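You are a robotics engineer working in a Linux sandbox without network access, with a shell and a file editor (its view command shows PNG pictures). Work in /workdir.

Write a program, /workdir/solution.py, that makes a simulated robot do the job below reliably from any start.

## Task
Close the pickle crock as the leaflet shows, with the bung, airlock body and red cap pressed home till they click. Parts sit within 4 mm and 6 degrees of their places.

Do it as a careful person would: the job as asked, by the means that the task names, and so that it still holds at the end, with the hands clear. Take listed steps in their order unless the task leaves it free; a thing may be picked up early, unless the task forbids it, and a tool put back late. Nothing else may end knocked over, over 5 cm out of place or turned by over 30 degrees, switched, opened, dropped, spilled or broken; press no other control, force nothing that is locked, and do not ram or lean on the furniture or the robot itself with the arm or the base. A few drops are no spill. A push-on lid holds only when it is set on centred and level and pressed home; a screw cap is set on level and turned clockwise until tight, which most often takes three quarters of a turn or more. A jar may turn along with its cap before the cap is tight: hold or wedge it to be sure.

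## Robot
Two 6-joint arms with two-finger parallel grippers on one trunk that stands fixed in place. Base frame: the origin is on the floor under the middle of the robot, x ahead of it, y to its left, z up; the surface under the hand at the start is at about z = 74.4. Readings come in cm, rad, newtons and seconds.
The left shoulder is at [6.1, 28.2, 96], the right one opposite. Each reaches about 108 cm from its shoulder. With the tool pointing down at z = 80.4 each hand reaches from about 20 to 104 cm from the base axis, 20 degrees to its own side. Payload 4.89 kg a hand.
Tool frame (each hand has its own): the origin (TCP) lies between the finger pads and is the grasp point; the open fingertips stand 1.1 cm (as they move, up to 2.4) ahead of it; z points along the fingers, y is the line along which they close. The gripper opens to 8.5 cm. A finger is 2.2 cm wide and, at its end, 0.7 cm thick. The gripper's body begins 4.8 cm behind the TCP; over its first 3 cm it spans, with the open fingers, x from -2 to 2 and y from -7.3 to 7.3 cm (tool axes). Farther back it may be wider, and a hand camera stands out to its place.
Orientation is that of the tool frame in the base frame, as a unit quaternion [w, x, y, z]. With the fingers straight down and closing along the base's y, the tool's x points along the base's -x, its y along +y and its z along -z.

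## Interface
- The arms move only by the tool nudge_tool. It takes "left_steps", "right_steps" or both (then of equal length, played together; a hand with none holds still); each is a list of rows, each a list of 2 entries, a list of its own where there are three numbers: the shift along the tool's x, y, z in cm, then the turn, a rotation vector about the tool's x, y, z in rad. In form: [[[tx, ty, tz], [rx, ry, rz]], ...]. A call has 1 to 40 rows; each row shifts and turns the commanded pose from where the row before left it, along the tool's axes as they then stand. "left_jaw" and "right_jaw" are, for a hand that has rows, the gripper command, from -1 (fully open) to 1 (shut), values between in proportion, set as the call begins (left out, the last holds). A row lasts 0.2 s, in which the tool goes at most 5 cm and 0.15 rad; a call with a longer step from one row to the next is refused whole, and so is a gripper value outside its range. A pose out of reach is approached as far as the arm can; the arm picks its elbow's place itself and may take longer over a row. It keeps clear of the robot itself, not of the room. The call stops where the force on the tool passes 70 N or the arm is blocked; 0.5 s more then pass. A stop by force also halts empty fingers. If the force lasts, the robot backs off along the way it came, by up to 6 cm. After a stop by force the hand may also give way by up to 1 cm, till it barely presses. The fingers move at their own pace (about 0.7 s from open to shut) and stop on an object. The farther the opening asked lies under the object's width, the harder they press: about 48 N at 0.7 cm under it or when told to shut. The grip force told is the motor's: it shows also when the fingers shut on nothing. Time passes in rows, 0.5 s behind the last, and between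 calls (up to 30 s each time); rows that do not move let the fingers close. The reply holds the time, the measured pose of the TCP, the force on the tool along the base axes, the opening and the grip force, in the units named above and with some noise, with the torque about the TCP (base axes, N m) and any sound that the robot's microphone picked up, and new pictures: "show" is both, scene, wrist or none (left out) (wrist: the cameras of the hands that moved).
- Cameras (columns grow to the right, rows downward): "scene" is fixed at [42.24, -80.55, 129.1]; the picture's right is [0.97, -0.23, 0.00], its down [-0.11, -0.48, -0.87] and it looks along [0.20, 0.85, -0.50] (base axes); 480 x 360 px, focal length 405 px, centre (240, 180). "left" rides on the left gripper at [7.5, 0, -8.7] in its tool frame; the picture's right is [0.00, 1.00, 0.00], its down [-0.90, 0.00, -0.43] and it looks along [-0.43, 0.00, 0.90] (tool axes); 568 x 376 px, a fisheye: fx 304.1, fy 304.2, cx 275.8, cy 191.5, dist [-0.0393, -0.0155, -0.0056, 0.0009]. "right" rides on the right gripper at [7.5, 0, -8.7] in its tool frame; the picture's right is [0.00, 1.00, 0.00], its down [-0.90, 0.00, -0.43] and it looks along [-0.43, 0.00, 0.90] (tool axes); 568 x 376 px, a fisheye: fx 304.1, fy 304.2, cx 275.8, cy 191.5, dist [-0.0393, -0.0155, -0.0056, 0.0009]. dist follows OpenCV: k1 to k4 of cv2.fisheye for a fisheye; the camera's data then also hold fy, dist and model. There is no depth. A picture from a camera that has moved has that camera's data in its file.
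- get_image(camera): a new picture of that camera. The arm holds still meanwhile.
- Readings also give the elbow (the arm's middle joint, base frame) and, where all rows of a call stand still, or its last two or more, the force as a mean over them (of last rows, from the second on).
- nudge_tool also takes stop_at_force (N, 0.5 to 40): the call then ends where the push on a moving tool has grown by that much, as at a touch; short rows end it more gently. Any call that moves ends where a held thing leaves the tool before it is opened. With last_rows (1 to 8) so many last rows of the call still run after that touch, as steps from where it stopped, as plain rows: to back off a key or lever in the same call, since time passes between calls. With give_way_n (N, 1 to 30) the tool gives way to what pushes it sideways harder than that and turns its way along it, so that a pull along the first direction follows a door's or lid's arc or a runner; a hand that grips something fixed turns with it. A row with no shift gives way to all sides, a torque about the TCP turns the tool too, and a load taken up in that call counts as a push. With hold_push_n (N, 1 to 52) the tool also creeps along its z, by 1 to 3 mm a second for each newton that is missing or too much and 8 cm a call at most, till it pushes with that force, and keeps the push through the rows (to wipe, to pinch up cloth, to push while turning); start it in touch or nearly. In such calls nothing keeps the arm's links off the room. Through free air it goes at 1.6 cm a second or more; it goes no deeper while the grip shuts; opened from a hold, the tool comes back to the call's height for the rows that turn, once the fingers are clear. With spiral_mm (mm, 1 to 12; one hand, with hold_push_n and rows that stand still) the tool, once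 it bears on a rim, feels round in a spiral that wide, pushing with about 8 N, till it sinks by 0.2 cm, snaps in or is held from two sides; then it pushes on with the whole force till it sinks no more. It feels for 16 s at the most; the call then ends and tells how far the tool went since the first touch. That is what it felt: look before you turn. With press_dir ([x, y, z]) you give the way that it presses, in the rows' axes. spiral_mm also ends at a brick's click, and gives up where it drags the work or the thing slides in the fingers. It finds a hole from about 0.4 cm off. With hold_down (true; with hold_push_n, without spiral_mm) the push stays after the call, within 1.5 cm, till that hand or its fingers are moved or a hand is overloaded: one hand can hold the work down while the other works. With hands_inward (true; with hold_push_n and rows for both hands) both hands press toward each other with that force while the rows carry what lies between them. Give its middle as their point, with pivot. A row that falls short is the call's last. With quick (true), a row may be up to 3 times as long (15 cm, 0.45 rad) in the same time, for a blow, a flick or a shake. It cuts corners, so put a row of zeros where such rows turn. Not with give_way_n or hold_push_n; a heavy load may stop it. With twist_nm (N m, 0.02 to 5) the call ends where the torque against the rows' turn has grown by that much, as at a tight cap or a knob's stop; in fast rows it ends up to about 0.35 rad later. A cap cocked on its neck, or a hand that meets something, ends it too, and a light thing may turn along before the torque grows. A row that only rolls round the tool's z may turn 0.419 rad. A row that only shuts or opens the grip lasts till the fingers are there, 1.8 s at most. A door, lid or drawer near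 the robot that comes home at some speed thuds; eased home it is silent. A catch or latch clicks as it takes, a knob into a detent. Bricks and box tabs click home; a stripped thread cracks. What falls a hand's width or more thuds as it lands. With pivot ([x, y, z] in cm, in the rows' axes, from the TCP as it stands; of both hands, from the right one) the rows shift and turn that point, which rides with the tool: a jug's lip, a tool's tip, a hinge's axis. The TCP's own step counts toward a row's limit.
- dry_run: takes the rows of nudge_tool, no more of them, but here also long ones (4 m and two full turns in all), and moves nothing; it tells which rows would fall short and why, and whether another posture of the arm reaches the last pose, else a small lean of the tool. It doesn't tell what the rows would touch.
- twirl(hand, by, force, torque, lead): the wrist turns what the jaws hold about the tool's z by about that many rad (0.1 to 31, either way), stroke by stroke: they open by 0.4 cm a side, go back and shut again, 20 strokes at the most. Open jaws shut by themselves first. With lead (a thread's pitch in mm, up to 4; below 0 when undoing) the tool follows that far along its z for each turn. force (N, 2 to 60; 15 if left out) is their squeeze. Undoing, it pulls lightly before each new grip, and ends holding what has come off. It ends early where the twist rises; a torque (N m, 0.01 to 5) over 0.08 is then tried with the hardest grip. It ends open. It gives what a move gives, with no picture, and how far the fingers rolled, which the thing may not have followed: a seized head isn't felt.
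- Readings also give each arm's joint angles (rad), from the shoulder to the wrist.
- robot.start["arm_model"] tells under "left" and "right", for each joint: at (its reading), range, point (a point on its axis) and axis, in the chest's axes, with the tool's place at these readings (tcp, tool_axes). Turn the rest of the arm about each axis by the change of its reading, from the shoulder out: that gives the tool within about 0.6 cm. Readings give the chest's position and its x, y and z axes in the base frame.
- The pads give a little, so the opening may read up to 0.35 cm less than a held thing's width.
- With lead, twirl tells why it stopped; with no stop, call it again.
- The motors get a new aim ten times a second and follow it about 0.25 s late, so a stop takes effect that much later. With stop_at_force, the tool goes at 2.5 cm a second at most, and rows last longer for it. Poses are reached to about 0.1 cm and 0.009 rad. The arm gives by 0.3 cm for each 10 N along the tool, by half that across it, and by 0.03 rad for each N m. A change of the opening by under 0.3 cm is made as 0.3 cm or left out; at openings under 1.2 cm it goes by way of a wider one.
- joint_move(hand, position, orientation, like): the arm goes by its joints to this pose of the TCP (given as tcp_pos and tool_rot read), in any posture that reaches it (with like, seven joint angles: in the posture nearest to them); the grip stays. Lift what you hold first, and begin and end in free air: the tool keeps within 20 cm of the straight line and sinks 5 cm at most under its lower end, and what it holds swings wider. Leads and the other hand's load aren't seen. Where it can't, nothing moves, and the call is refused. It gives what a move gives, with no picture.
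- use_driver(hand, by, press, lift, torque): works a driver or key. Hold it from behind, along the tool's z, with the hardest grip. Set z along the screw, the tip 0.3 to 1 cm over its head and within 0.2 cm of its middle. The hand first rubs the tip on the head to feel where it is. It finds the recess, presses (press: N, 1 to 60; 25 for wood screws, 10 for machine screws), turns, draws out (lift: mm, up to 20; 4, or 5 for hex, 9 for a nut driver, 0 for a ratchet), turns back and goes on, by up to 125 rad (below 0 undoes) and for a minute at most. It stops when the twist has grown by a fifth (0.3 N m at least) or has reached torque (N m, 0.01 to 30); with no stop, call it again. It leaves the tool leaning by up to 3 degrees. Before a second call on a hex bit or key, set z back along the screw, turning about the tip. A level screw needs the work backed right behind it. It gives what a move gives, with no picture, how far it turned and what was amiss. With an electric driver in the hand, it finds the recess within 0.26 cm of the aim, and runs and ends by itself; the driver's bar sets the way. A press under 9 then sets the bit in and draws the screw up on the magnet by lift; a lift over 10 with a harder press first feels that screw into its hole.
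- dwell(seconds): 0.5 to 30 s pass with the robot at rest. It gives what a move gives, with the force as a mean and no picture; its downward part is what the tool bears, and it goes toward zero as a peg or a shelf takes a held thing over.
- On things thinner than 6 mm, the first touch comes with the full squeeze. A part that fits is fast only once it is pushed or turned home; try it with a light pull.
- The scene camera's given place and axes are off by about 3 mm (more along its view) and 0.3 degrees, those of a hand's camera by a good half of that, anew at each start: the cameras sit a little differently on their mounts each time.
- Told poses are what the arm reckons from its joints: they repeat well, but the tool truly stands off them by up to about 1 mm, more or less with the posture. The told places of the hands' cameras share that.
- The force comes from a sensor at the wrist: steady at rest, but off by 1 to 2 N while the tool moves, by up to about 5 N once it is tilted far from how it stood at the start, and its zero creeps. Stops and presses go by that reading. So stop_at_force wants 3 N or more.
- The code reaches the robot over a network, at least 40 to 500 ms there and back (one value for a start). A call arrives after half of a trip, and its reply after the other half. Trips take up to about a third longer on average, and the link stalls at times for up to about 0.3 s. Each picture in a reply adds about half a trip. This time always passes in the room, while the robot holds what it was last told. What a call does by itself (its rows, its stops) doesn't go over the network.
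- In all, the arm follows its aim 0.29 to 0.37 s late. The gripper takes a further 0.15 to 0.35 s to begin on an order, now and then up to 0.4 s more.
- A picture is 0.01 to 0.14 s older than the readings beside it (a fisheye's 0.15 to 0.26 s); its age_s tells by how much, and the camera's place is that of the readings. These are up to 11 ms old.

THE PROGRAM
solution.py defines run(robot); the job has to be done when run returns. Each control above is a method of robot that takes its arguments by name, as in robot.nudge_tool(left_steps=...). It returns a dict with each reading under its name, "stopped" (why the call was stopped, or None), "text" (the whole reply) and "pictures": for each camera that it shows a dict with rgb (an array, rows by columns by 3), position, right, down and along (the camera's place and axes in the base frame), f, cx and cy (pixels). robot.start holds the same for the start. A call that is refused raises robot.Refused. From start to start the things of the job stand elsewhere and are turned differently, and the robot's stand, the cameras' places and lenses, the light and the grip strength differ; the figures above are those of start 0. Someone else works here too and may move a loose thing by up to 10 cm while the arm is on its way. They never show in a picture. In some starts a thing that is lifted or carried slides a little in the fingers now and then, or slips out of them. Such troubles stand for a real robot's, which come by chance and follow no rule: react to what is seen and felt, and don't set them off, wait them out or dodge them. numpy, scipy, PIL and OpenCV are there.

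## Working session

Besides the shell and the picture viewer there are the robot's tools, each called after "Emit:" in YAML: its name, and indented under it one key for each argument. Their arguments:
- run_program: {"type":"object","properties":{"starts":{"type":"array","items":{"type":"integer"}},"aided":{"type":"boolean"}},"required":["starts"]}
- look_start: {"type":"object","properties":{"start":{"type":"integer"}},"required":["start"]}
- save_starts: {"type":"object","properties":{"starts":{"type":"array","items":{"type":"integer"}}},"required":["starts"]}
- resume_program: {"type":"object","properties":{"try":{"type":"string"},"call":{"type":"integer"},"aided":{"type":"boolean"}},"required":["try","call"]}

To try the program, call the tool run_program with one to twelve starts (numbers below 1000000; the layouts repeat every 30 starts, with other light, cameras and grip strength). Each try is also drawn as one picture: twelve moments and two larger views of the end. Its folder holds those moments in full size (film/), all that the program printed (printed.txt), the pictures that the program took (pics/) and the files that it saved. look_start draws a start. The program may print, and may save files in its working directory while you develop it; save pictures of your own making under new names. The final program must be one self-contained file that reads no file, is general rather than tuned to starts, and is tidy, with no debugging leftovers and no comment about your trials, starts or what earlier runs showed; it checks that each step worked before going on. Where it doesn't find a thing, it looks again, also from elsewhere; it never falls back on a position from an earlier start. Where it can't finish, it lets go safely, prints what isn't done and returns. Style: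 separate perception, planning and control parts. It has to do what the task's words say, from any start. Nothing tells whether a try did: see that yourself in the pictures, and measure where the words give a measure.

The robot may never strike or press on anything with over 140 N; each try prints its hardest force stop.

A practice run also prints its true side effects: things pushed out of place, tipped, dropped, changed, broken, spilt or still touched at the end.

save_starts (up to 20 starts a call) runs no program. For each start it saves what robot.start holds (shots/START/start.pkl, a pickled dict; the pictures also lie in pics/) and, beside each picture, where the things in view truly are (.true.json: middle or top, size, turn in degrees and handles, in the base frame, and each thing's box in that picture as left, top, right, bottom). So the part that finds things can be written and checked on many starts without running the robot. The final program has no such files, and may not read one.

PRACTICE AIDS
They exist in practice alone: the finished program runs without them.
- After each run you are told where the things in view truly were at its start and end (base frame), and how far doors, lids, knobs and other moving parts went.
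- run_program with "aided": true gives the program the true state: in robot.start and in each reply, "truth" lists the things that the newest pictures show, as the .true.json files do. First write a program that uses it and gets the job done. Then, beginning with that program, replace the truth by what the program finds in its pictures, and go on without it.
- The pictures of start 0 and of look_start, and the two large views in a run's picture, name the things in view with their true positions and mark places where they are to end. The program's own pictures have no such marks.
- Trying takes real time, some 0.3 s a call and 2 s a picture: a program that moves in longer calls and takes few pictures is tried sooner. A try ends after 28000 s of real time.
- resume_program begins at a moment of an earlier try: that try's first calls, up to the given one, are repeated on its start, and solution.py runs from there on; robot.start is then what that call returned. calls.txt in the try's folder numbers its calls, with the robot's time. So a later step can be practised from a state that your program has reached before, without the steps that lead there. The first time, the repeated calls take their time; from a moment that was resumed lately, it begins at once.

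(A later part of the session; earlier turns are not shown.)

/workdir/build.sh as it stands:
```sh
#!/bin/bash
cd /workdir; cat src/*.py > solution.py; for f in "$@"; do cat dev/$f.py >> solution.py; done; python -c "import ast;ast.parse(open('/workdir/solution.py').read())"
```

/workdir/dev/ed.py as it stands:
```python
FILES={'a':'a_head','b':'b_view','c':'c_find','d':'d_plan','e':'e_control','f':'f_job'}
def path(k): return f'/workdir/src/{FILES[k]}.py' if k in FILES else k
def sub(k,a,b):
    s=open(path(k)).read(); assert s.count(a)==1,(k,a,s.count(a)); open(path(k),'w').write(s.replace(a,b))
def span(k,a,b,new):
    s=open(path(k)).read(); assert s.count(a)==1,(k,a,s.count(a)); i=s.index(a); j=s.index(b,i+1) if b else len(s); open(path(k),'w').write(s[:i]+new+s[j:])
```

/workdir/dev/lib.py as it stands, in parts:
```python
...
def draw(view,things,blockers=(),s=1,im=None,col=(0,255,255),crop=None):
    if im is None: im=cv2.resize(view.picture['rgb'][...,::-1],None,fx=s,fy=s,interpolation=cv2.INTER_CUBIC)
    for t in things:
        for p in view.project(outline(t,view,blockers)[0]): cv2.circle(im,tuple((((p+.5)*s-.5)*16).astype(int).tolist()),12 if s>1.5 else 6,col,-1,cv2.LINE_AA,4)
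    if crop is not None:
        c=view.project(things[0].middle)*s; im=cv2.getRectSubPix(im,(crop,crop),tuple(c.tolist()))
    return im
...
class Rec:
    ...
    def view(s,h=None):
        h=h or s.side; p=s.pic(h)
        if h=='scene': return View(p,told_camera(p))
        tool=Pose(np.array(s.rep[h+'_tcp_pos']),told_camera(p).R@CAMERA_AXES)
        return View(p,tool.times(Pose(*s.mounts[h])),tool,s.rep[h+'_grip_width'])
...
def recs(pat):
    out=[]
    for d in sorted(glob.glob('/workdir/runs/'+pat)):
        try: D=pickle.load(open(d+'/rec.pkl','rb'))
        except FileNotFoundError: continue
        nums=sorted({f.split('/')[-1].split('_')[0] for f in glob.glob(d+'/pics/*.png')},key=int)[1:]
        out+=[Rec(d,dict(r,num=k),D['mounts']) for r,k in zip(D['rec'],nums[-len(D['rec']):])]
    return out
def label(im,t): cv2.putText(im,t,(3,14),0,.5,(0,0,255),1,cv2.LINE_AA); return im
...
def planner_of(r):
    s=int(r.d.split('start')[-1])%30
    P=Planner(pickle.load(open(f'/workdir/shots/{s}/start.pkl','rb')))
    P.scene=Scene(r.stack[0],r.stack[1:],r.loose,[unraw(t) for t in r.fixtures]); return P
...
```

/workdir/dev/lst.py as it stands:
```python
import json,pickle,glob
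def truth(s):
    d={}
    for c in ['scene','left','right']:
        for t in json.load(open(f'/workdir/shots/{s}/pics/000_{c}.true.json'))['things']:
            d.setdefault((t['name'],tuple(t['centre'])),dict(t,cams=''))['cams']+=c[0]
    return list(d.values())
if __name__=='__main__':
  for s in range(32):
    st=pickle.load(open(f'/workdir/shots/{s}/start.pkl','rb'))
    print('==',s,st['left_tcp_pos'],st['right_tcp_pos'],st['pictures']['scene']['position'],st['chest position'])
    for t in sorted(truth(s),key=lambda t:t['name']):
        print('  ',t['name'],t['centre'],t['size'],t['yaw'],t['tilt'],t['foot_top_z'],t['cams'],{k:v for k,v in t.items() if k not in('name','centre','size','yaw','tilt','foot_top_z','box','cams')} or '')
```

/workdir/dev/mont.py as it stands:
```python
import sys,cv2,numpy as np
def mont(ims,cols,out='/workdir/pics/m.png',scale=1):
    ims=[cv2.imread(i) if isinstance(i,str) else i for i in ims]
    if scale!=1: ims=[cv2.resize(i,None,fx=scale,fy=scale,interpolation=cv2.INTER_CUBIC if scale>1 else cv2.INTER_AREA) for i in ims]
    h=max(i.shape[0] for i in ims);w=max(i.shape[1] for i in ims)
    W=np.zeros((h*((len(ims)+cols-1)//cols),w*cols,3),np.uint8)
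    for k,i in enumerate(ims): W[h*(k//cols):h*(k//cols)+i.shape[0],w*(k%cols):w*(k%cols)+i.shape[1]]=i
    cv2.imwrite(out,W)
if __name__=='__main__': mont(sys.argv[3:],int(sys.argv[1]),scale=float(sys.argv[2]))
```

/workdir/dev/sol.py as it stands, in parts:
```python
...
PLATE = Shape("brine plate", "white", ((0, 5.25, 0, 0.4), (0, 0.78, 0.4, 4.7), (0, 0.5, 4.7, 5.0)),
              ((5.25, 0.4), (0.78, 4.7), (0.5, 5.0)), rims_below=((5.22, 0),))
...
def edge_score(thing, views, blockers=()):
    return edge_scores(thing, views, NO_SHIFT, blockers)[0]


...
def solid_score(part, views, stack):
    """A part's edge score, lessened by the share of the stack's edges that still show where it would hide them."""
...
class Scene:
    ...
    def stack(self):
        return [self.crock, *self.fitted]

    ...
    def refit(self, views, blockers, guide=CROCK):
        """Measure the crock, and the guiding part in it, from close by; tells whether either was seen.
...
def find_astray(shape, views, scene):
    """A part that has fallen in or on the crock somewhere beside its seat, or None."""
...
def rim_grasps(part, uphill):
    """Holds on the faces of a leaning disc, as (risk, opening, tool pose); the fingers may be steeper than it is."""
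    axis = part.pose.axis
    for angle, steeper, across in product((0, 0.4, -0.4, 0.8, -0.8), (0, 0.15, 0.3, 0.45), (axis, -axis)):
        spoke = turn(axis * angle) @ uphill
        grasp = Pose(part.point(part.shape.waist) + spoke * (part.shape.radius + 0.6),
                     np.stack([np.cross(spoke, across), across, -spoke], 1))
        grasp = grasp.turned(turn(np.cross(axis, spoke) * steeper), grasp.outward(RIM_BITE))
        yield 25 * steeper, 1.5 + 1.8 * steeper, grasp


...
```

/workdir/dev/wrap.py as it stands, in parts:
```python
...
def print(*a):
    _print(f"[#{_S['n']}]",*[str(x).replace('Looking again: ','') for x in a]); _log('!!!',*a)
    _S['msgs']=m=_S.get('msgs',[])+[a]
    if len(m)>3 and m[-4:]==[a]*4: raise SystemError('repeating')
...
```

View /workdir/pics/m.png

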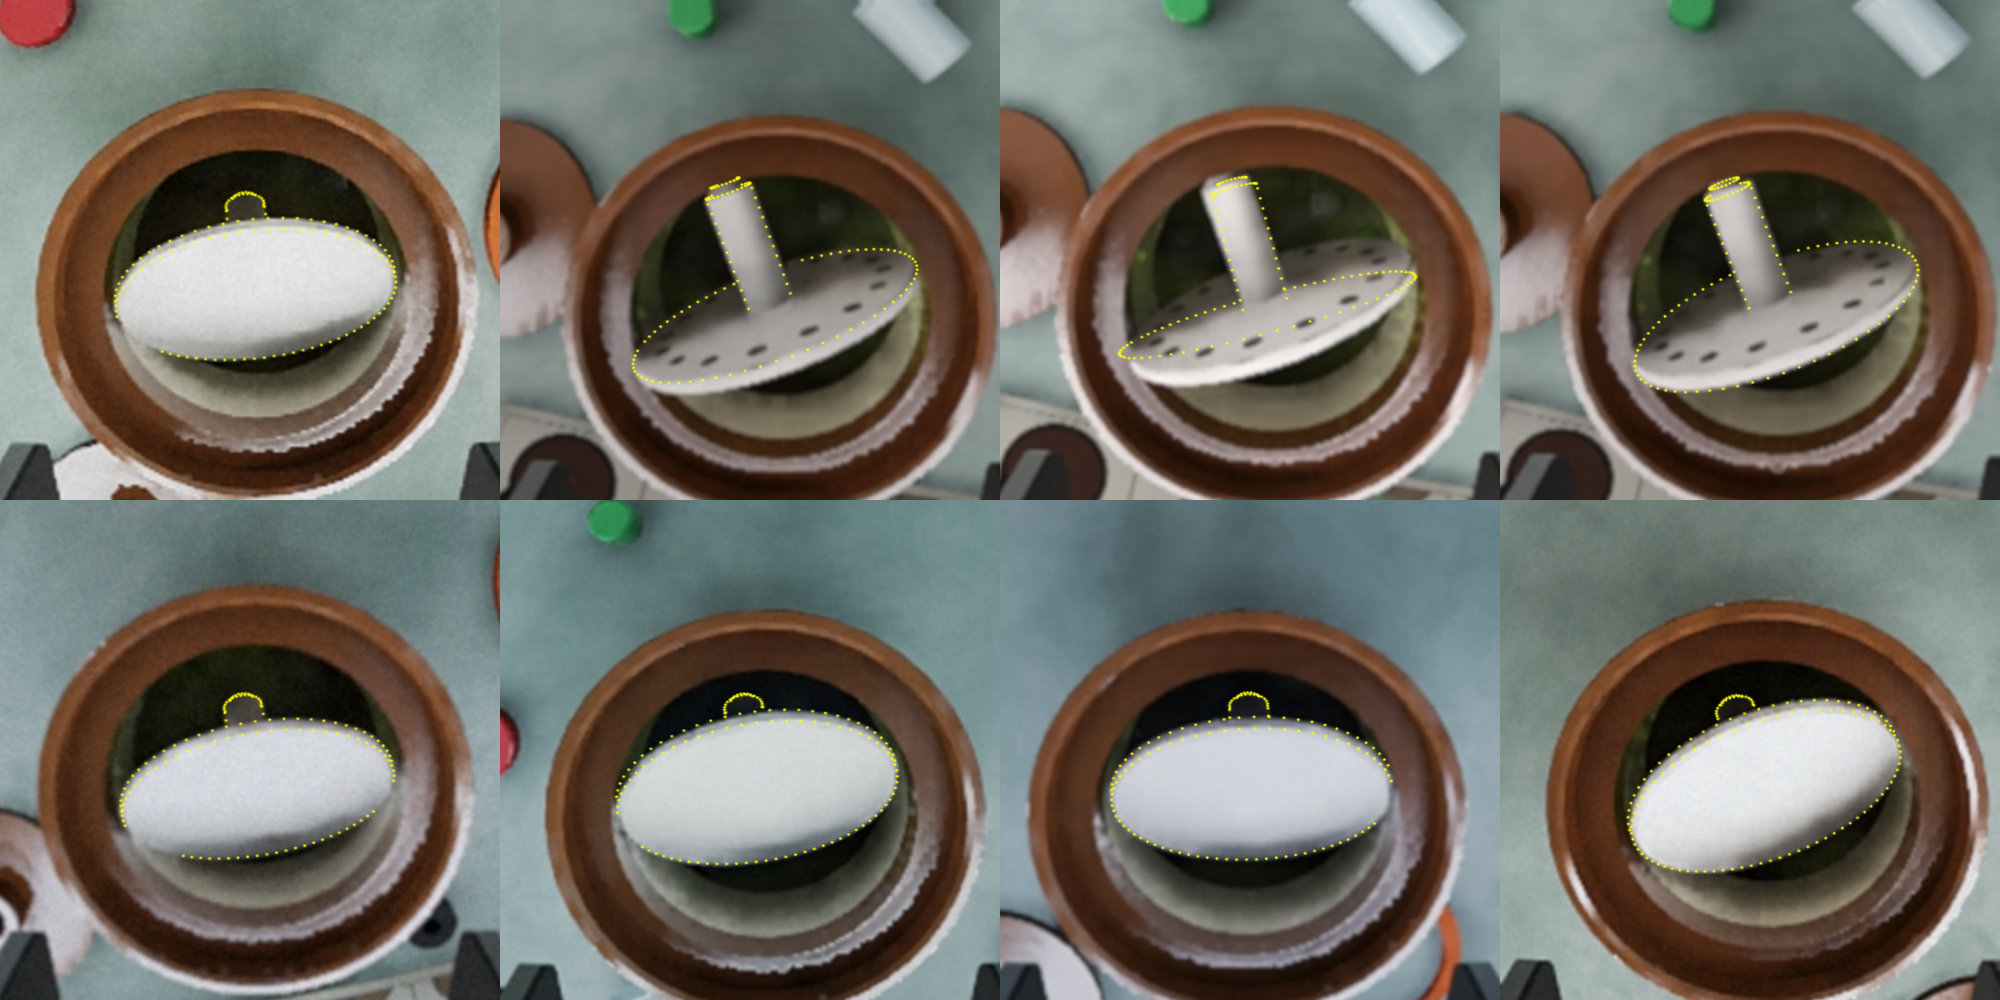

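```bash
cd /workdir && cat > /tmp/e.py <<'E'
from ed import *
sub('d','''        yield 25 * steeper, 1.5 + 1.8 * steeper, grasp
''','''        for risk, opening in ((0, 3.5), (1, 1.5 + 1.8 * steeper)):
            yield risk + 25 * steeper, opening, grasp
''')
E
dev/py /tmp/e.py; ./build.sh wrap pdrop; cat dev/inject.py dev/f1.py dev/first.py
```

```text
# ---------------- dev fault injection (never part of the final file) ----------------
_F={'plan':None}
def _fault(job,kind):
    if _F['plan'] is None:
        _F['rng']=rng=np.random.default_rng(int(job.robot.start['pictures']['scene']['rgb'].sum())+SALT)
        _F['plan']={k:rng.choice(v) for k,v in FAULTS.items()}
    k=job.steps[0].name.split()[-1] if job.steps[0].name.split()[-1] in FAULTS else job.steps[0].name
    if _F['plan'].get(k)==kind:
        del _F['plan'][k]; print('INJECT',kind,k); return True
_travel=Job.travel
def _t(self,goal,opening=None):
    h=self.hand
    if h.held and _fault(self,'drop'):
        P=self.planner.route(h.side,h.aim,goal,h.opening,h.held)
        h.follow(P[:max(2,int(len(P)*_F['rng'].uniform(.3,1.05)))]); h.send([STILL],h.opening+1.5)
    if h.held and _fault(self,'crock'):
        self.scene.move_crock(self.scene.crock.shifted(heading(_F['rng'].uniform(0,7))*_F['rng'].uniform(2,10)))
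        step=self.steps[0]; goal=sighting(step,tool_for(h.held,seat_of(step,self.scene),yaw_of(goal)))
    if h.held and _fault(self,'flip'):
        for yaw in _F['rng'].permutation(YAWS):
            p=Pose(h.aim.p+UP*5,tool_rotation(yaw,_F['rng'].choice([-1,1])*_F['rng'].uniform(1.5,1.9)))
            if self.planner.clearance(h.side,[p],6)[0]>1 and self.planner.route(h.side,h.aim,p,6,h.held):
                _travel(self,p); h.send([STILL],h.opening+1.5)
    _travel(self,goal,opening)
Job.travel=_t
_setin=Job.set_in
def _si(self,step):
    h=self.hand
    if _fault(self,'askew'):
        s=self.line_up(step).shifted(heading(_F['rng'].uniform(0,7))*_F['rng'].uniform(.5,1.2))
        h.move(s.shifted(UP*(step.clear-step.home+1.5))); h.lower(s); h.send([STILL],h.opening+1.0,in_touch=True)
    return _setin(self,step)
Job.set_in=_si
_ph=Hand.press_home
def _p(self):
    if not (self.held and _fault(_S['job'],'nopress')): _ph(self)
Hand.press_home=_p
SALT=2
FAULTS={'plate':['drop','none'],'weight':['askew','none'],'gasket':['drop','none'],'bung':['drop','none'],'cap':['drop'],'float':['askew','none'],'body':['askew','none']}


_do=Job.do
Job.do=lambda self,step: step is STEPS[0] and _do(self,step)
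```

Emit:
run_program:
  starts: [840012,840000,840002,840003,840005,840006,840007,840008]

```text
start 840012: the program ran to its end; ended at 66 s after 20 calls; force stops 0; side effects: none; picture: runs/038_start840012/film.png
truly, at the start (base frame, cm): pickle crock middle [83.5, -18.2, 81.8], turned 78.0 degrees; brine plate middle [51.9, 11.3, 77.0], turned 36.0 degrees; crock weight middle [78.4, 18.7, 75.3], turned 166.0 degrees; crock weight middle [94.9, 13.8, 75.3], turned -125.0 degrees; crock gasket middle [78.9, 1.8, 74.9], turned -81.0 degrees; crock lid middle [81.5, -35.1, 75.9], turned -106.0 degrees; airlock float middle [70.5, -22.5, 76.1], turned -68.0 degrees; rubber bung middle [56.2, -25.8, 75.7], turned -177.0 degrees; airlock body middle [70.3, -12.2, 76.2], turned -45.0 degrees; airlock cap middle [44.2, -37.1, 75.2], turned 156.0 degrees; airlock holder middle [66.7, -44.3, 75.7], turned -105.0 degrees
truly, at the end (base frame, cm): pickle crock middle [83.5, -18.2, 81.8], turned 78.0 degrees; brine plate middle [83.7, -18.2, 84.5], turned 5.0 degrees; crock weight middle [78.4, 18.7, 75.3], turned 166.0 degrees; crock weight middle [94.9, 13.8, 75.3], turned -125.0 degrees; crock gasket middle [78.9, 1.8, 74.9], turned -81.0 degrees; crock lid middle [81.5, -35.1, 75.9], turned -106.0 degrees; airlock float middle [70.5, -22.5, 76.1], turned -68.0 degrees; rubber bung middle [56.2, -25.8, 75.7], turned -177.0 degrees; airlock body middle [70.3, -12.2, 76.2], turned -45.0 degrees; airlock cap middle [44.2, -37.1, 75.2], turned 156.0 degrees
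[#14] INJECT plate drop
[#15] the brine plate slipped out of the fingers.
[#20] The crock is closed.

start 840000: the program ran to its end; ended at 108 s after 32 calls; force stops 0; side effects: none; picture: runs/038_start840000/film.png
truly, at the start (base frame, cm): pickle crock middle [63.6, 4.4, 82.1], turned 102.0 degrees; brine plate middle [66.0, 39.9, 77.3], turned -27.0 degrees; crock weight middle [46.6, 9.5, 75.7], turned -165.0 degrees; crock weight middle [44.4, 37.7, 75.7], turned 55.0 degrees; crock gasket middle [77.9, 25.5, 75.3], turned -81.0 degrees; crock lid middle [80.6, -10.4, 76.3], turned 19.0 degrees; airlock float middle [91.5, -20.3, 76.4], turned 44.0 degrees; rubber bung middle [76.2, 2.9, 76.1], turned 62.0 degrees; airlock body middle [52.7, -16.5, 76.6], turned -142.0 degrees; airlock cap middle [64.7, -33.0, 75.5], turned 16.0 degrees; airlock holder middle [77.9, -25.9, 76.0], turned -79.0 degrees; crock leaflet middle [98.8, 21.1, 88.1], turned -78.0 degrees
truly, at the end (base frame, cm): pickle crock middle [63.6, 4.4, 82.1], turned 102.0 degrees; brine plate middle [63.6, 4.3, 84.8], turned -83.0 degrees; crock weight middle [46.6, 9.5, 75.7], turned -165.0 degrees; crock weight middle [44.4, 37.7, 75.7], turned 55.0 degrees; crock gasket middle [77.9, 25.5, 75.3], turned -81.0 degrees; crock lid middle [80.6, -10.4, 76.3], turned 19.0 degrees; airlock float middle [91.5, -20.3, 76.4], turned 44.0 degrees; rubber bung middle [76.2, 2.9, 76.1], turned 62.0 degrees; airlock body middle [52.7, -16.5, 76.6], turned -142.0 degrees; airlock cap middle [64.7, -33.0, 75.5], turned 16.0 degrees
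[#13] INJECT plate drop
[#14] the brine plate slipped out of the fingers.
[#27] the brine plate slipped out of the fingers.
[#32] The crock is closed.

start 840002: the program ran to its end; ended at 549 s after 111 calls; force stops 0; side effects: none; picture: runs/038_start840002/film.png
truly, at the start (base frame, cm): pickle crock middle [75.6, -3.5, 80.4], turned -83.0 degrees; brine plate middle [59.5, 12.9, 75.6], turned -107.0 degrees; crock weight middle [53.2, 27.0, 73.9], turned 130.0 degrees; crock weight middle [95.1, 14.6, 73.9], turned -88.0 degrees; crock gasket middle [79.2, 21.6, 73.5], turned -120.0 degrees; crock lid middle [75.3, -22.6, 74.5], turned -99.0 degrees; airlock float middle [41.3, -15.9, 74.7], turned 136.0 degrees; rubber bung middle [51.1, 3.9, 74.3], turned 110.0 degrees; airlock body middle [76.4, -34.7, 74.8], turned -6.0 degrees; airlock cap middle [42.1, -33.6, 73.8], turned 19.0 degrees; airlock holder middle [63.4, -33.9, 74.3], turned -99.0 degrees; crock leaflet middle [98.5, -16.6, 86.3], turned -98.0 degrees
truly, at the end (base frame, cm): pickle crock middle [75.6, -3.5, 80.4], turned -83.0 degrees; brine plate middle [73.2, -1.9, 85.6], turned -122.0 degrees; crock weight middle [53.2, 27.0, 73.9], turned 130.0 degrees; crock weight middle [95.1, 14.6, 73.9], turned -88.0 degrees; crock gasket middle [79.2, 21.6, 73.5], turned -120.0 degrees; crock lid middle [75.3, -22.6, 74.5], turned -99.0 degrees; airlock float middle [41.3, -15.9, 74.7], turned 136.0 degrees; rubber bung middle [51.1, 3.9, 74.3], turned 110.0 degrees; airlock body middle [76.4, -34.7, 74.8], turned -6.0 degrees; airlock cap middle [42.1, -33.6, 73.8], turned 19.0 degrees; airlock holder middle [63.4, -33.9, 74.3], turned -99.0 degrees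; crock leaflet middle [98.5, -16.6, 86.3], turned -98.0 degrees
[#13] INJECT plate drop
[#14] the brine plate slipped out of the fingers.
[#39] the brine plate is no longer where it was seen.
[#63] the brine plate is no longer where it was seen.
[#87] the brine plate is no longer where it was seen.
[#111] the brine plate is no longer where it was seen.
GAVE UP

start 840003: the program ran to its end; ended at 50 s after 19 calls; force stops 0; side effects: none; picture: runs/038_start840003/film.png
truly, at the start (base frame, cm): pickle crock middle [67.9, 0.3, 80.4], turned 163.0 degrees; brine plate middle [64.5, 21.0, 75.6], turned -135.0 degrees; crock weight middle [64.3, 35.4, 73.9], turned -16.0 degrees; crock weight middle [87.8, 39.3, 73.9], turned -133.0 degrees; crock gasket middle [84.6, 21.9, 73.5], turned 110.0 degrees; crock lid middle [90.6, -15.7, 74.5], turned -169.0 degrees; airlock float middle [54.0, -25.7, 74.7], turned -63.0 degrees; rubber bung middle [90.1, -27.1, 74.3], turned 69.0 degrees; airlock body middle [87.0, 3.9, 74.9], turned -160.0 degrees; airlock cap middle [51.3, -9.8, 73.8], turned 6.0 degrees; airlock holder middle [80.5, -28.8, 74.3], turned -88.0 degrees
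truly, at the end (base frame, cm): pickle crock middle [67.9, 0.3, 80.4], turned 163.0 degrees; brine plate middle [67.8, 0.4, 83.1], turned 166.0 degrees; crock weight middle [64.3, 35.4, 73.9], turned -16.0 degrees; crock weight middle [87.8, 39.3, 73.9], turned -133.0 degrees; crock gasket middle [84.6, 21.9, 73.5], turned 110.0 degrees; crock lid middle [90.6, -15.7, 74.5], turned -169.0 degrees; airlock float middle [54.0, -25.7, 74.7], turned -63.0 degrees; rubber bung middle [90.1, -27.1, 74.3], turned 69.0 degrees; airlock body middle [87.0, 3.9, 74.9], turned -160.0 degrees; airlock cap middle [51.3, -9.8, 73.8], turned 6.0 degrees
[#13] INJECT plate drop
[#14] the brine plate slipped out of the fingers.
[#19] The crock is closed.

start 840005: the program ran to its end; ended at 165 s after 51 calls; force stops 0; side effects: none; picture: runs/038_start840005/film.png
truly, at the start (base frame, cm): pickle crock middle [66.2, -10.8, 81.8], turned 107.0 degrees; brine plate middle [67.1, 14.9, 77.0], turned -49.0 degrees; crock weight middle [58.0, 27.8, 75.4], turned 64.0 degrees; crock weight middle [70.0, 43.8, 75.4], turned 165.0 degrees; crock gasket middle [85.7, 27.6, 75.0], turned 25.0 degrees; crock lid middle [89.9, -15.3, 76.0], turned -79.0 degrees; airlock float middle [79.9, 14.0, 76.1], turned 107.0 degrees; rubber bung middle [62.0, -23.9, 75.8], turned 102.0 degrees; airlock body middle [92.7, -30.5, 76.3], turned 62.0 degrees; airlock cap middle [68.7, -42.8, 75.2], turned 116.0 degrees; airlock holder middle [82.1, -29.0, 75.7], turned -84.0 degrees
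truly, at the end (base frame, cm): pickle crock middle [66.2, -10.8, 81.8], turned 107.0 degrees; brine plate middle [66.2, -10.8, 84.6], turned 28.0 degrees; crock weight middle [58.0, 27.8, 75.4], turned 64.0 degrees; crock weight middle [70.0, 43.8, 75.4], turned 165.0 degrees; crock gasket middle [85.7, 27.6, 75.0], turned 25.0 degrees; crock lid middle [89.9, -15.3, 76.0], turned -79.0 degrees; airlock float middle [79.9, 14.0, 76.1], turned 107.0 degrees; rubber bung middle [62.0, -23.9, 75.8], turned 102.0 degrees; airlock body middle [92.7, -30.5, 76.3], turned 62.0 degrees; airlock cap middle [68.7, -42.8, 75.2], turned 116.0 degrees
[#13] INJECT plate drop
[#14] the brine plate slipped out of the fingers.
[#51] The crock is closed.

start 840006: the program ran to its end; ended at 154 s after 52 calls; force stops 0; side effects: none; picture: runs/038_start840006/film.png
truly, at the start (base frame, cm): pickle crock middle [58.1, -20.5, 81.6], turned -108.0 degrees; brine plate middle [57.7, 3.6, 76.8], turned 106.0 degrees; crock weight middle [71.1, -6.4, 75.1], turned -100.0 degrees; crock weight middle [74.1, 9.1, 75.1], turned 79.0 degrees; crock gasket middle [88.0, -0.3, 74.7], turned 87.0 degrees; crock lid middle [80.1, -39.4, 75.7], turned -101.0 degrees; airlock float middle [71.7, -20.1, 75.9], turned -129.0 degrees; rubber bung middle [63.8, -59.7, 75.5], turned 111.0 degrees; airlock body middle [81.3, -26.9, 76.0], turned 90.0 degrees; airlock cap middle [51.4, -43.7, 75.0], turned -1.0 degrees; airlock holder middle [67.8, -50.2, 75.5], turned -101.0 degrees
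truly, at the end (base frame, cm): pickle crock middle [58.1, -20.5, 81.6], turned -108.0 degrees; brine plate middle [58.1, -20.5, 84.3], turned 41.0 degrees; crock weight middle [71.1, -6.4, 75.1], turned -100.0 degrees; crock weight middle [74.1, 9.1, 75.1], turned 79.0 degrees; crock gasket middle [88.0, -0.3, 74.7], turned 87.0 degrees; crock lid middle [80.1, -39.4, 75.7], turned -101.0 degrees; airlock float middle [71.7, -20.1, 75.9], turned -129.0 degrees; rubber bung middle [63.8, -59.7, 75.5], turned 111.0 degrees; airlock body middle [81.3, -26.9, 76.0], turned 90.0 degrees; airlock cap middle [51.4, -43.7, 75.0], turned -1.0 degrees
[#13] INJECT plate drop
[#14] the brine plate slipped out of the fingers.
[#52] The crock is closed.

start 840007: the program ran to its end; ended at 172 s after 53 calls; force stops 0; side effects: none; picture: runs/038_start840007/film.png
truly, at the start (base frame, cm): pickle crock middle [78.1, 20.7, 80.5], turned -77.0 degrees; brine plate middle [67.1, 39.6, 75.7], turned -74.0 degrees; crock weight middle [52.0, 27.1, 74.1], turned 78.0 degrees; crock weight middle [61.4, 52.8, 74.1], turned -139.0 degrees; crock gasket middle [82.7, 42.7, 73.7], turned 16.0 degrees; crock lid middle [88.0, 3.6, 74.7], turned -158.0 degrees; airlock float middle [58.2, 3.7, 74.8], turned -74.0 degrees; rubber bung middle [72.6, 31.3, 74.5], turned -167.0 degrees; airlock body middle [62.9, -13.4, 75.0], turned 157.0 degrees; airlock cap middle [65.9, 12.5, 73.9], turned 151.0 degrees
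truly, at the end (base frame, cm): pickle crock middle [78.1, 20.7, 80.5], turned -77.0 degrees; brine plate middle [78.1, 20.7, 83.2], turned -106.0 degrees; crock weight middle [52.0, 27.1, 74.1], turned 78.0 degrees; crock weight middle [61.4, 52.8, 74.1], turned -139.0 degrees; crock gasket middle [82.7, 42.7, 73.7], turned 16.0 degrees; crock lid middle [88.0, 3.6, 74.7], turned -158.0 degrees; airlock float middle [58.2, 3.7, 74.8], turned -74.0 degrees; rubber bung middle [72.6, 31.3, 74.5], turned -167.0 degrees; airlock body middle [62.9, -13.4, 75.0], turned 157.0 degrees; airlock cap middle [65.9, 12.5, 73.9], turned 151.0 degrees
[#13] INJECT plate drop
[#14] the brine plate slipped out of the fingers.
[#53] The crock is closed.

start 840008: the program ran to its end; ended at 510 s after 118 calls; force stops 0; side effects: none; picture: runs/038_start840008/film.png
truly, at the start (base frame, cm): pickle crock middle [74.0, -11.5, 81.2], turned 6.0 degrees; brine plate middle [62.6, 14.6, 76.4], turned -54.0 degrees; crock weight middle [58.9, -2.1, 74.7], turned -18.0 degrees; crock weight middle [81.0, 29.1, 74.7], turned -142.0 degrees; crock gasket middle [83.3, 11.8, 74.3], turned -87.0 degrees; crock lid middle [88.3, -44.5, 75.3], turned -31.0 degrees; airlock float middle [57.1, -10.2, 75.5], turned 56.0 degrees; rubber bung middle [71.6, -51.9, 75.1], turned -30.0 degrees; airlock body middle [87.3, -26.8, 75.6], turned -57.0 degrees; airlock cap middle [49.6, -18.3, 74.6], turned -151.0 degrees; airlock holder middle [71.2, -39.8, 75.1], turned -97.0 degrees
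truly, at the end (base frame, cm): pickle crock middle [73.9, -11.5, 81.2], turned 6.0 degrees; brine plate middle [73.9, -11.5, 83.9], turned 13.0 degrees; crock weight middle [58.9, -2.1, 74.7], turned -18.0 degrees; crock weight middle [81.0, 29.1, 74.7], turned -142.0 degrees; crock gasket middle [83.3, 11.8, 74.3], turned -87.0 degrees; crock lid middle [88.3, -44.5, 75.3], turned -31.0 degrees; airlock float middle [57.1, -10.2, 75.5], turned 56.0 degrees; rubber bung middle [71.6, -51.9, 75.1], turned -30.0 degrees; airlock body middle [87.3, -26.8, 75.6], turned -57.0 degrees; airlock cap middle [49.6, -18.3, 74.6], turned -151.0 degrees
[#8] the brine plate is no longer where it was seen.
[#26] INJECT plate drop
[#27] the brine plate slipped out of the fingers.
[#51] the brine plate is no longer where it was seen.
[#75] the brine plate is no longer where it was seen.
[#79] neither hand can take the brine plate where it lies.
[#118] The crock is closed.
```

```bash
cd /workdir && grep -h "astray\|on_crock" runs/038_start840008/log.txt; cat > /tmp/p.py <<'E'
from lib import *
ims=[]
for d in ['840002','840008']:
    R=recs('038_start'+d)
    R=[r for r in R if 'find_again>look_at' in r.who]
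    for r in R[:2]+R[4:6]:
        v=r.view(); ims.append(label(draw(v,[r.stack[0]],s=2,crop=500),r.num))
mont(ims,4)
E
dev/py
```

```text
    find_on_crock None 
    find_astray None
    find_on_crock None 
    find_astray None
    find_on_crock None 
    find_astray brine plate@[ 72.03 -12.38  83.39] lean137
    find_on_crock None 
    find_astray brine plate@[ 72.11 -12.29  83.32] lean135
    find_on_crock brine plate@[ 73.91 -11.57  83.81] lean0 off[ 0.09 -0.05 -0.04] sc0.34 col0.28
```

View /workdir/pics/m.png

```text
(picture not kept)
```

```bash
cd /workdir && cat src/b_view.py
```

```text
# ======================================================================================
# Perception: cameras, edge fitting and finding things on the table
# ======================================================================================

TABLE_RGB = np.array([135.0, 158.0, 156.0])
FISHEYE_RADIUS = 0.96
FEW_POINTS = 12
CLOSE_SCORE = 0.17
NO_SHIFT = np.zeros((1, 3))


@dataclass(frozen=True, eq=False)
class View:
    """A picture with its camera's pose (axes: right, down, along) and the hand that took it."""
    picture: dict
    camera: Pose
    tool: Pose = None
    opening: float = FULL_OPENING

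    def project(self, points):
        x, y, z = np.moveaxis(self.camera.inward(points), -1, 0)
        lens = self.picture
        off_axis = np.hypot(x, y) + 1e-9
        angle = np.minimum(np.arctan2(off_axis, z), 1.4)
        if lens.get("model") == "fisheye":
            scale = angle * np.polyval([*lens["dist"][::-1], 1.0], angle ** 2) / off_axis
        else:
            scale = np.tan(angle) / off_axis
        return np.stack([lens["cx"] - 0.5 + lens["f"] * scale * x,
                         lens["cy"] - 0.5 + lens.get("fy", lens["f"]) * scale * y], -1)

    def narrowed(self, share):
        """The view in which shapes look as they do when the fingers squash them to a share of their width."""
        return replace(self, picture={**self.picture, "f": self.picture["f"] * share})

    def in_frame(self, pixels):
        rows, columns = self.picture["rgb"].shape[:2]
        centre = [self.picture["cx"], self.picture["cy"]]
        return ((pixels > 4).all(-1) & (pixels < [columns - 5, rows - 16]).all(-1)
                & (norm(pixels - centre) < FISHEYE_RADIUS * self.picture["f"]))

    def sees(self, points, blockers=()):
        """Which points lie in the picture and are hidden neither by the fingers nor by blockers."""
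        pixels = self.project(points)
        seen = self.in_frame(pixels) & (sample(self.finger_mask, pixels) < 0.5)
        for blocker in blockers:
            seen &= ~hides(blocker, points, self.camera.p, grow=0.1)
        return seen

    @cached_property
    def finger_mask(self):
        mask = np.zeros(self.picture["rgb"].shape[:2], np.float32)
        if self.tool is None:
            return mask
        tip, inner = fingertip(self.opening), self.opening / 2
        blocks = (((1.1, inner, inner + 0.7, tip), (1.1, inner, inner + 0.7, tip - 3.8)),
                  ((1.0, inner, inner + 1.2, tip - 0.9), (1.0, inner, inner + 1.2, tip - 3.8)),
                  ((1.3, inner, inner + 1.5, tip - 3.7), (1.5, inner, inner + 3.2, tip - 4.6),
                   (1.9, 0.7, 6.5, -6.5)))
        for side in (1, -1):
            for block in blocks:
                corners = np.array([[x, side * y, z] for half, near, far, z in block
                                    for x in (half, -half) for y in (near, far)])
                pixels = self.project(self.tool.outward(corners)).round().astype(np.int32)
                cv2.fillConvexPoly(mask, cv2.convexHull(pixels), 1.0)
        return cv2.dilate(mask, np.ones((7, 7), np.uint8))

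    @cached_property
    def colours(self):
        """The picture, balanced so that the worktop has its usual colour."""
        rgb = self.picture["rgb"].astype(np.float32)
        pixels = rgb[::4, ::4].reshape(-1, 3)
        bright = pixels[:, 1] >= 0.6 * np.percentile(pixels[:, 1], 75)
        cool = pixels[:, 0] <= 1.03 * pixels[:, 1]
        chosen = bright & cool if (bright & cool).mean() > 0.05 else bright
        gains = TABLE_RGB / np.median(pixels[chosen], 0).clip(min=1)
        return cv2.GaussianBlur(rgb * gains.astype(np.float32), (0, 0), 0.7)

    @cached_property
    def tints(self):
        """The picture with its tints boosted, which brings out clear plastic."""
        r, g, b = np.moveaxis(self.colours, -1, 0)
        return cv2.GaussianBlur(np.dstack([g, 7 * (b - g), 3 * (r - 0.87 * g)]), (0, 0), 0.9)

    @cached_property
    def colour_edges(self):
        return edge_field(np.sqrt(self.colours + 12) * 24)

    @cached_property
    def tint_edges(self):
        return edge_field(self.tints)


def edge_field(image):
    """Per pixel: how clearly it lies on an edge (0 to 1) times cos and sin of twice its normal."""
    gx = cv2.Sobel(image, cv2.CV_32F, 1, 0, scale=1 / 8)
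    gy = cv2.Sobel(image, cv2.CV_32F, 0, 1, scale=1 / 8)
    tensor = np.dstack([(gx * gx - gy * gy).mean(-1), 2 * (gx * gy).mean(-1)])
    strength = np.sqrt(norm(tensor))
    clarity = (strength / (cv2.dilate(strength, np.ones((5, 5), np.uint8)) + 1e-3)) ** 2
    clarity *= strength ** 2 / (strength ** 2 + 2.5 ** 2)
    return (unit(tensor) * clarity[..., None]).astype(np.float32)


def sample(image, pixels, interpolation=cv2.INTER_LINEAR):
    """Interpolated image values at an array of pixels."""
    grid = pixels.reshape(-1, pixels.shape[-2], 2).astype(np.float32)
    if not grid.size:
        return np.zeros(pixels.shape[:-1] + image.shape[2:])
    values = cv2.remap(image, grid, None, interpolation, borderMode=cv2.BORDER_REPLICATE)
    return values.reshape(pixels.shape[:-1] + image.shape[2:])


def hides(thing, points, eye, grow=-0.03):
    """Which points the leaflet, or a round thing grown by some margin, hides from an eye."""
    start = thing.pose.inward(points)
    ray = thing.pose.inward(eye) - start
    if thing.shape is LEAFLET:
        share = -(start @ LEAFLET_FRONT) / (ray @ LEAFLET_FRONT + 1e-9)
        _, aside, up = np.moveaxis(start + share[..., None] * ray, -1, 0)
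        return (share > 0) & (share < 1) & (abs(aside) < LEAFLET_HALF_WIDTH) & (up < LEAFLET_HEIGHT)
    rise = np.where(abs(ray[..., 2]) < 1e-6, 1e-6, ray[..., 2])
    a = (ray[..., :2] ** 2).sum(-1) + 1e-12
    b = (ray[..., :2] * start[..., :2]).sum(-1)
    c = (start[..., :2] ** 2).sum(-1)
    hidden = np.zeros(points.shape[:-1], bool)
    for inner, outer, low, high in thing.shape.tubes:
        ends = (np.clip((low - grow - start[..., 2]) / rise, 0, 1),
                np.clip((high + grow - start[..., 2]) / rise, 0, 1))
        first, last = np.minimum(*ends), np.maximum(*ends)
        entry, leave, closest = ((a * t + 2 * b) * t + c for t in (first, last, np.clip(-b / a, first, last)))
        hidden |= ((last > first) & (closest < (outer + grow) ** 2)
                   & (np.maximum(entry, leave) > max(inner - grow, 0) ** 2))
    return hidden


def outline(thing, view, blockers=()):
    """Points on the visible edges of a thing and, for each, the edge's normal in the picture."""
    points, tangents = [], []
    lines = list(thing.shape.edges)
    eye = thing.pose.inward(view.camera.p)
    for _, outer, low, high in thing.shape.tubes:
        if norm(eye[:2]) > 1.2 * outer and high - low > 0.45:
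            for side in (1, -1):
                spoke = outer * heading(np.arctan2(eye[1], eye[0]) + side * np.arccos(outer / norm(eye[:2])))
                lines.append((spoke + UP * low, spoke + UP * high))
    for start, end in lines:
        seen_length = norm(np.cross(end - start, unit(eye - start)))
        count = int(np.clip(3 * seen_length, 1 if thing.shape.tubes else 8, 14))
        points.append(start + (np.arange(count)[:, None] + 0.5) / count * (end - start))
        tangents.append(np.tile(unit(end - start), (count, 1)))
    for radius, z in thing.shape.rims + (thing.shape.rims_below if eye[2] < 0 else ()):
        angles = np.linspace(0, 2 * np.pi, int(32 * np.sqrt(radius)), endpoint=False)
        spokes = np.stack([np.cos(angles), np.sin(angles), 0 * angles], -1)
        points.append(radius * spokes + UP * z)
        tangents.append(np.cross(UP, spokes))
    points = thing.pose.outward(np.concatenate(points))
    tangents = np.concatenate(tangents) @ thing.pose.R.T
    if thing.shape is not FINGERS:
        seen = view.sees(points, blockers) & ~hides(thing, points, view.camera.p)
        points, tangents = points[seen], tangents[seen]
    direction = unit(view.project(points + 0.01 * tangents) - view.project(points))
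    return points, direction[:, ::-1] * [1, -1]


def edge_support(thing, views, shifts, blockers=()):
    """For each shift of a thing, how many points of its outline lie on picture edges; and of how many."""
    total, count = np.zeros(len(shifts)), 0.0
    for view in views:
        points, normals = outline(thing, view, blockers)
        if len(points) < 6:
            continue
        edges = view.tint_edges if thing.shape.colour == "glass" else view.colour_edges
        field = sample(edges, view.project(points + shifts[:, None]))
        doubled = np.stack([normals[:, 0] ** 2 - normals[:, 1] ** 2, 2 * normals.prod(1)], -1)
        along = np.maximum((field * doubled).sum(-1), 0)
        weight = np.clip((40 / norm(view.camera.p - thing.middle)) ** 2, 0.4, 1.0)
        total += weight * (along ** 3 / ((field ** 2).sum(-1) + 1e-6)).sum(1)
        count += weight * len(points)
    return total, count


def edge_scores(thing, views, shifts, blockers=()):
    """For each shift of a thing, the share (0 to 1) of its outline that lies on picture edges."""
    total, count = edge_support(thing, views, shifts, blockers)
    return total / (count + FEW_POINTS)


def edge_score(thing, views, blockers=()):
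    return edge_scores(thing, views, NO_SHIFT, blockers)[0]


def grid(reach, step, first=X, second=Y):
    """Shifts on a square grid, within a circle, in the plane of two directions."""
    ticks = np.arange(-round(reach / step), round(reach / step) + 1) * step
    shifts = (ticks[:, None, None] * first + ticks[None, :, None] * second).reshape(-1, 3)
    return shifts[norm(shifts) < reach + step / 2]


def spread_out(points, gap, count):
    """The first points that keep a gap between each other."""
    chosen = []
    for point in points:
        if len(chosen) < count and all(norm(point - earlier) > gap for earlier in chosen):
            chosen.append(point)
    return chosen


def matches(guesses, views, shifts, blockers=(), doubt=0.0):
    """Each guess, shifted so that its outline matches the pictures, best first; doubt weighs against long shifts."""
    scores = np.array([edge_scores(guess, views, shifts, blockers) for guess in guesses]) / (1 + doubt * norm(shifts))
    return [guesses[k].shifted(shifts[scores[k].argmax()]) for k in np.argsort(-scores.max(1), kind="stable")]


def best_match(guesses, views, shifts, blockers=(), doubt=0.0):
    return matches(guesses, views, shifts, blockers, doubt)[0]


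def edge_offsets(image, pixels, normals, reach):
    """Along each normal: how far the nearest clear edge lies (px), and how much to trust it."""
    steps = np.arange(-reach - 1, reach + 1.01, 0.25)
    profile = sample(image, pixels[:, None] + steps[:, None] * normals[:, None], cv2.INTER_CUBIC)
    slope = norm(profile[:, 6:] - profile[:, :-6]) / 2.6
    steps = steps[4:-4]
    before, here, after = slope[:, :-2], slope[:, 1:-1], slope[:, 2:]
    peaks = np.where((here >= before) & (here > after), here, 0)
    pick = np.arange(len(pixels)), (np.sqrt(peaks) * np.exp(-(steps / reach) ** 2)).argmax(1)
    bend = np.minimum(before[pick] - 2 * here[pick] + after[pick], -1e-6)
    offsets = steps[pick[1]] + 0.25 * np.clip((before[pick] - after[pick]) / (2 * bend), -0.5, 0.5)
    return offsets, peaks[pick] ** 2 / (peaks[pick] ** 2 + 5.0 ** 2)


def refine(thing, views, freedom, blockers=(), frame=np.eye(3), pivot=None):
    """Fit a thing's outline to the picture edges.

    freedom holds how far it may plausibly lie from its given pose: three shifts along and three
    turns about the axes of frame; a zero locks that motion.
    """
    free = np.flatnonzero(freedom)
    stiffness = np.diag(1 / np.array(freedom, float)[free] ** 2)
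    pivot = thing.pose.inward(thing.middle if pivot is None else pivot)
    home = thing.pose
    for reach in (3.0, 2.5, 2.0, 2.0):
        centre = thing.pose.outward(pivot)
        rows, offsets, trust = [], [], []
        for view in views:
            points, normals = outline(thing, view, blockers)
            if len(points) < 6:
                continue
            pixels = view.project(points)
            motions = [frame[:, k] if k < 3 else np.cross(frame[:, k - 3], points - centre) for k in free]
            rows.append(np.stack([((view.project(points + 1e-3 * motion) - pixels) * normals).sum(1) / 1e-3
                                  for motion in motions], 1))
            found = edge_offsets(view.tints if thing.shape.colour == "glass" else view.colours, pixels, normals, reach)
            offsets.append(found[0])
            trust.append(found[1])
        if not rows:
            return thing
        rows, offsets, trust = np.concatenate(rows), np.concatenate(offsets), np.concatenate(trust)
        gone = np.concatenate([(centre - home.outward(pivot)) @ frame,
                               rotvec(thing.pose.R @ home.R.T) @ frame])[free]
        step = np.zeros(6)
        for scale in (2.0, 1.2, 0.8, 0.6, 0.5):
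            weighted = rows.T * (trust / (1 + ((offsets - rows @ step[free]) / scale) ** 2) ** 1.5)
            step[free] = np.linalg.solve(weighted @ rows + stiffness, weighted @ offsets - stiffness @ gone)
        thing = thing.turned(turn(frame @ step[3:]), centre).shifted(frame @ step[:3])
    return thing


def told_camera(picture):
    axes = np.array([picture["right"], picture["down"], picture["along"]], float).T
    return Pose(np.array(picture["position"], float), Rotation.from_matrix(axes).as_matrix())


def find_mount(pictures):
    """The true pose of a hand camera in its tool frame, from pictures of the open fingers."""
    nominal, tool = Pose(CAMERA_MOUNT, CAMERA_AXES.T), Pose(np.zeros(3), np.eye(3))
    views = [View(picture, nominal, tool, FULL_OPENING) for picture in pictures]
    sight = unit(CAMERA_MOUNT)
    guesses = [Thing(FINGERS, tool.shifted(sight * depth)) for depth in np.arange(-0.75, 0.76, 0.15)]
    fingers = best_match(guesses, views[:3], grid(0.65, 0.05, Y, np.cross(Y, sight)))
    fingers = refine(fingers, views, (1, 1, 1, 5e-4, 5e-4, 5e-4), pivot=CAMERA_MOUNT)
    return fingers.pose.inverse().times(nominal)
```

```bash
cd /workdir && cat > /tmp/p.py <<'E'
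from lib import *
import sol
cs=sol.colour_share
def spy(part,views,bl=()):
    c=cs(part,views,bl); print('   ',part.middle,round(np.degrees(part.lean)),'solid %.2f edge %.2f col %.2f'%(solid_score(part,views,bl),edge_score(part,views,bl),c)); return c
sol.colour_share=spy
for d,ii in [('038_start840002',(0,2)),('038_start840008',(0,4)),('037_start840001',(0,))]:
    R=[r for r in recs(d) if 'find_again>look_at' in r.who]
    for i in ii:
        P=planner_of(R[i+1]); V=[R[i].view(),R[i+1].view()]; P.scene.loose=[]; P.scene.refit(V,[])
        a=find_astray(PLATE,V,P.scene); print(d,i,a and a.middle)
E
dev/py
```

```text
    [75.035 -4.635 89.712] 137 solid 0.02 edge 0.28 col 0.12
    [77.593 -5.778 84.181] 18 solid -0.16 edge 0.09 col 0.01
    [71.762 -0.939 86.185] 67 solid 0.09 edge 0.18 col 0.00
    [73.212 -1.809 85.57 ] 94 solid 0.39 edge 0.41 col 0.15
    [73.833 -2.138 85.392] 102 solid 0.14 edge 0.20 col 0.18
    [76.09  -3.769 82.763] 144 solid 0.09 edge 0.34 col 0.04
038_start840002 0 None
    [74.979 -2.512 89.298] 144 solid 0.07 edge 0.32 col 0.11
    [76.129 -6.364 84.214] 21 solid -0.16 edge 0.10 col 0.02
    [76.664 -5.828 86.684] 68 solid 0.00 edge 0.18 col 0.06
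    [73.104 -1.868 85.269] 93 solid 0.41 edge 0.44 col 0.06
    [73.145 -1.876 85.552] 103 solid 0.23 edge 0.26 col 0.08
    [76.039 -3.378 82.852] 148 solid 0.05 edge 0.31 col 0.02
038_start840002 2 None
    [ 73.709 -12.927  90.892] 135 solid 0.02 edge 0.24 col 0.02
    [ 75.395 -11.282  85.84 ] 25 solid -0.04 edge 0.17 col 0.02
    [ 74.952 -11.255  86.628] 43 solid 0.28 edge 0.36 col 0.02
    [ 69.943 -12.777  86.995] 76 solid 0.13 edge 0.19 col 0.03
    [ 73.847 -10.77   84.929] 119 solid 0.10 edge 0.22 col 0.03
    [ 72.027 -12.369  83.368] 137 solid 0.43 edge 0.46 col 0.07
038_start840008 0 None
    [ 73.977 -12.716  90.2  ] 138 solid 0.08 edge 0.32 col 0.08
    [ 76.079 -11.682  85.029] 22 solid -0.13 edge 0.10 col 0.05
    [ 74.956 -11.248  86.6  ] 43 solid 0.27 edge 0.36 col 0.08
    [ 69.988 -12.838  87.14 ] 77 solid 0.10 edge 0.17 col 0.12
    [ 73.867 -10.735  84.985] 119 solid 0.11 edge 0.23 col 0.11
    [ 72.031 -12.377  83.395] 137 solid 0.38 edge 0.43 col 0.26
038_start840008 4 [ 72.031 -12.377  83.395]
    [82.882 27.723 90.246] 137 solid -0.05 edge 0.27 col 0.00
    [83.208 29.471 84.942] 16 solid -0.12 edge 0.22 col 0.00
    [84.203 26.011 86.598] 48 solid -0.13 edge 0.20 col 0.00
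    [80.206 27.545 86.575] 76 solid -0.19 edge 0.15 col 0.00
    [86.689 25.846 84.528] 117 solid -0.14 edge 0.21 col 0.00
    [82.803 29.557 83.312] 144 solid 0.04 edge 0.40 col 0.00
037_start840001 0 None
```

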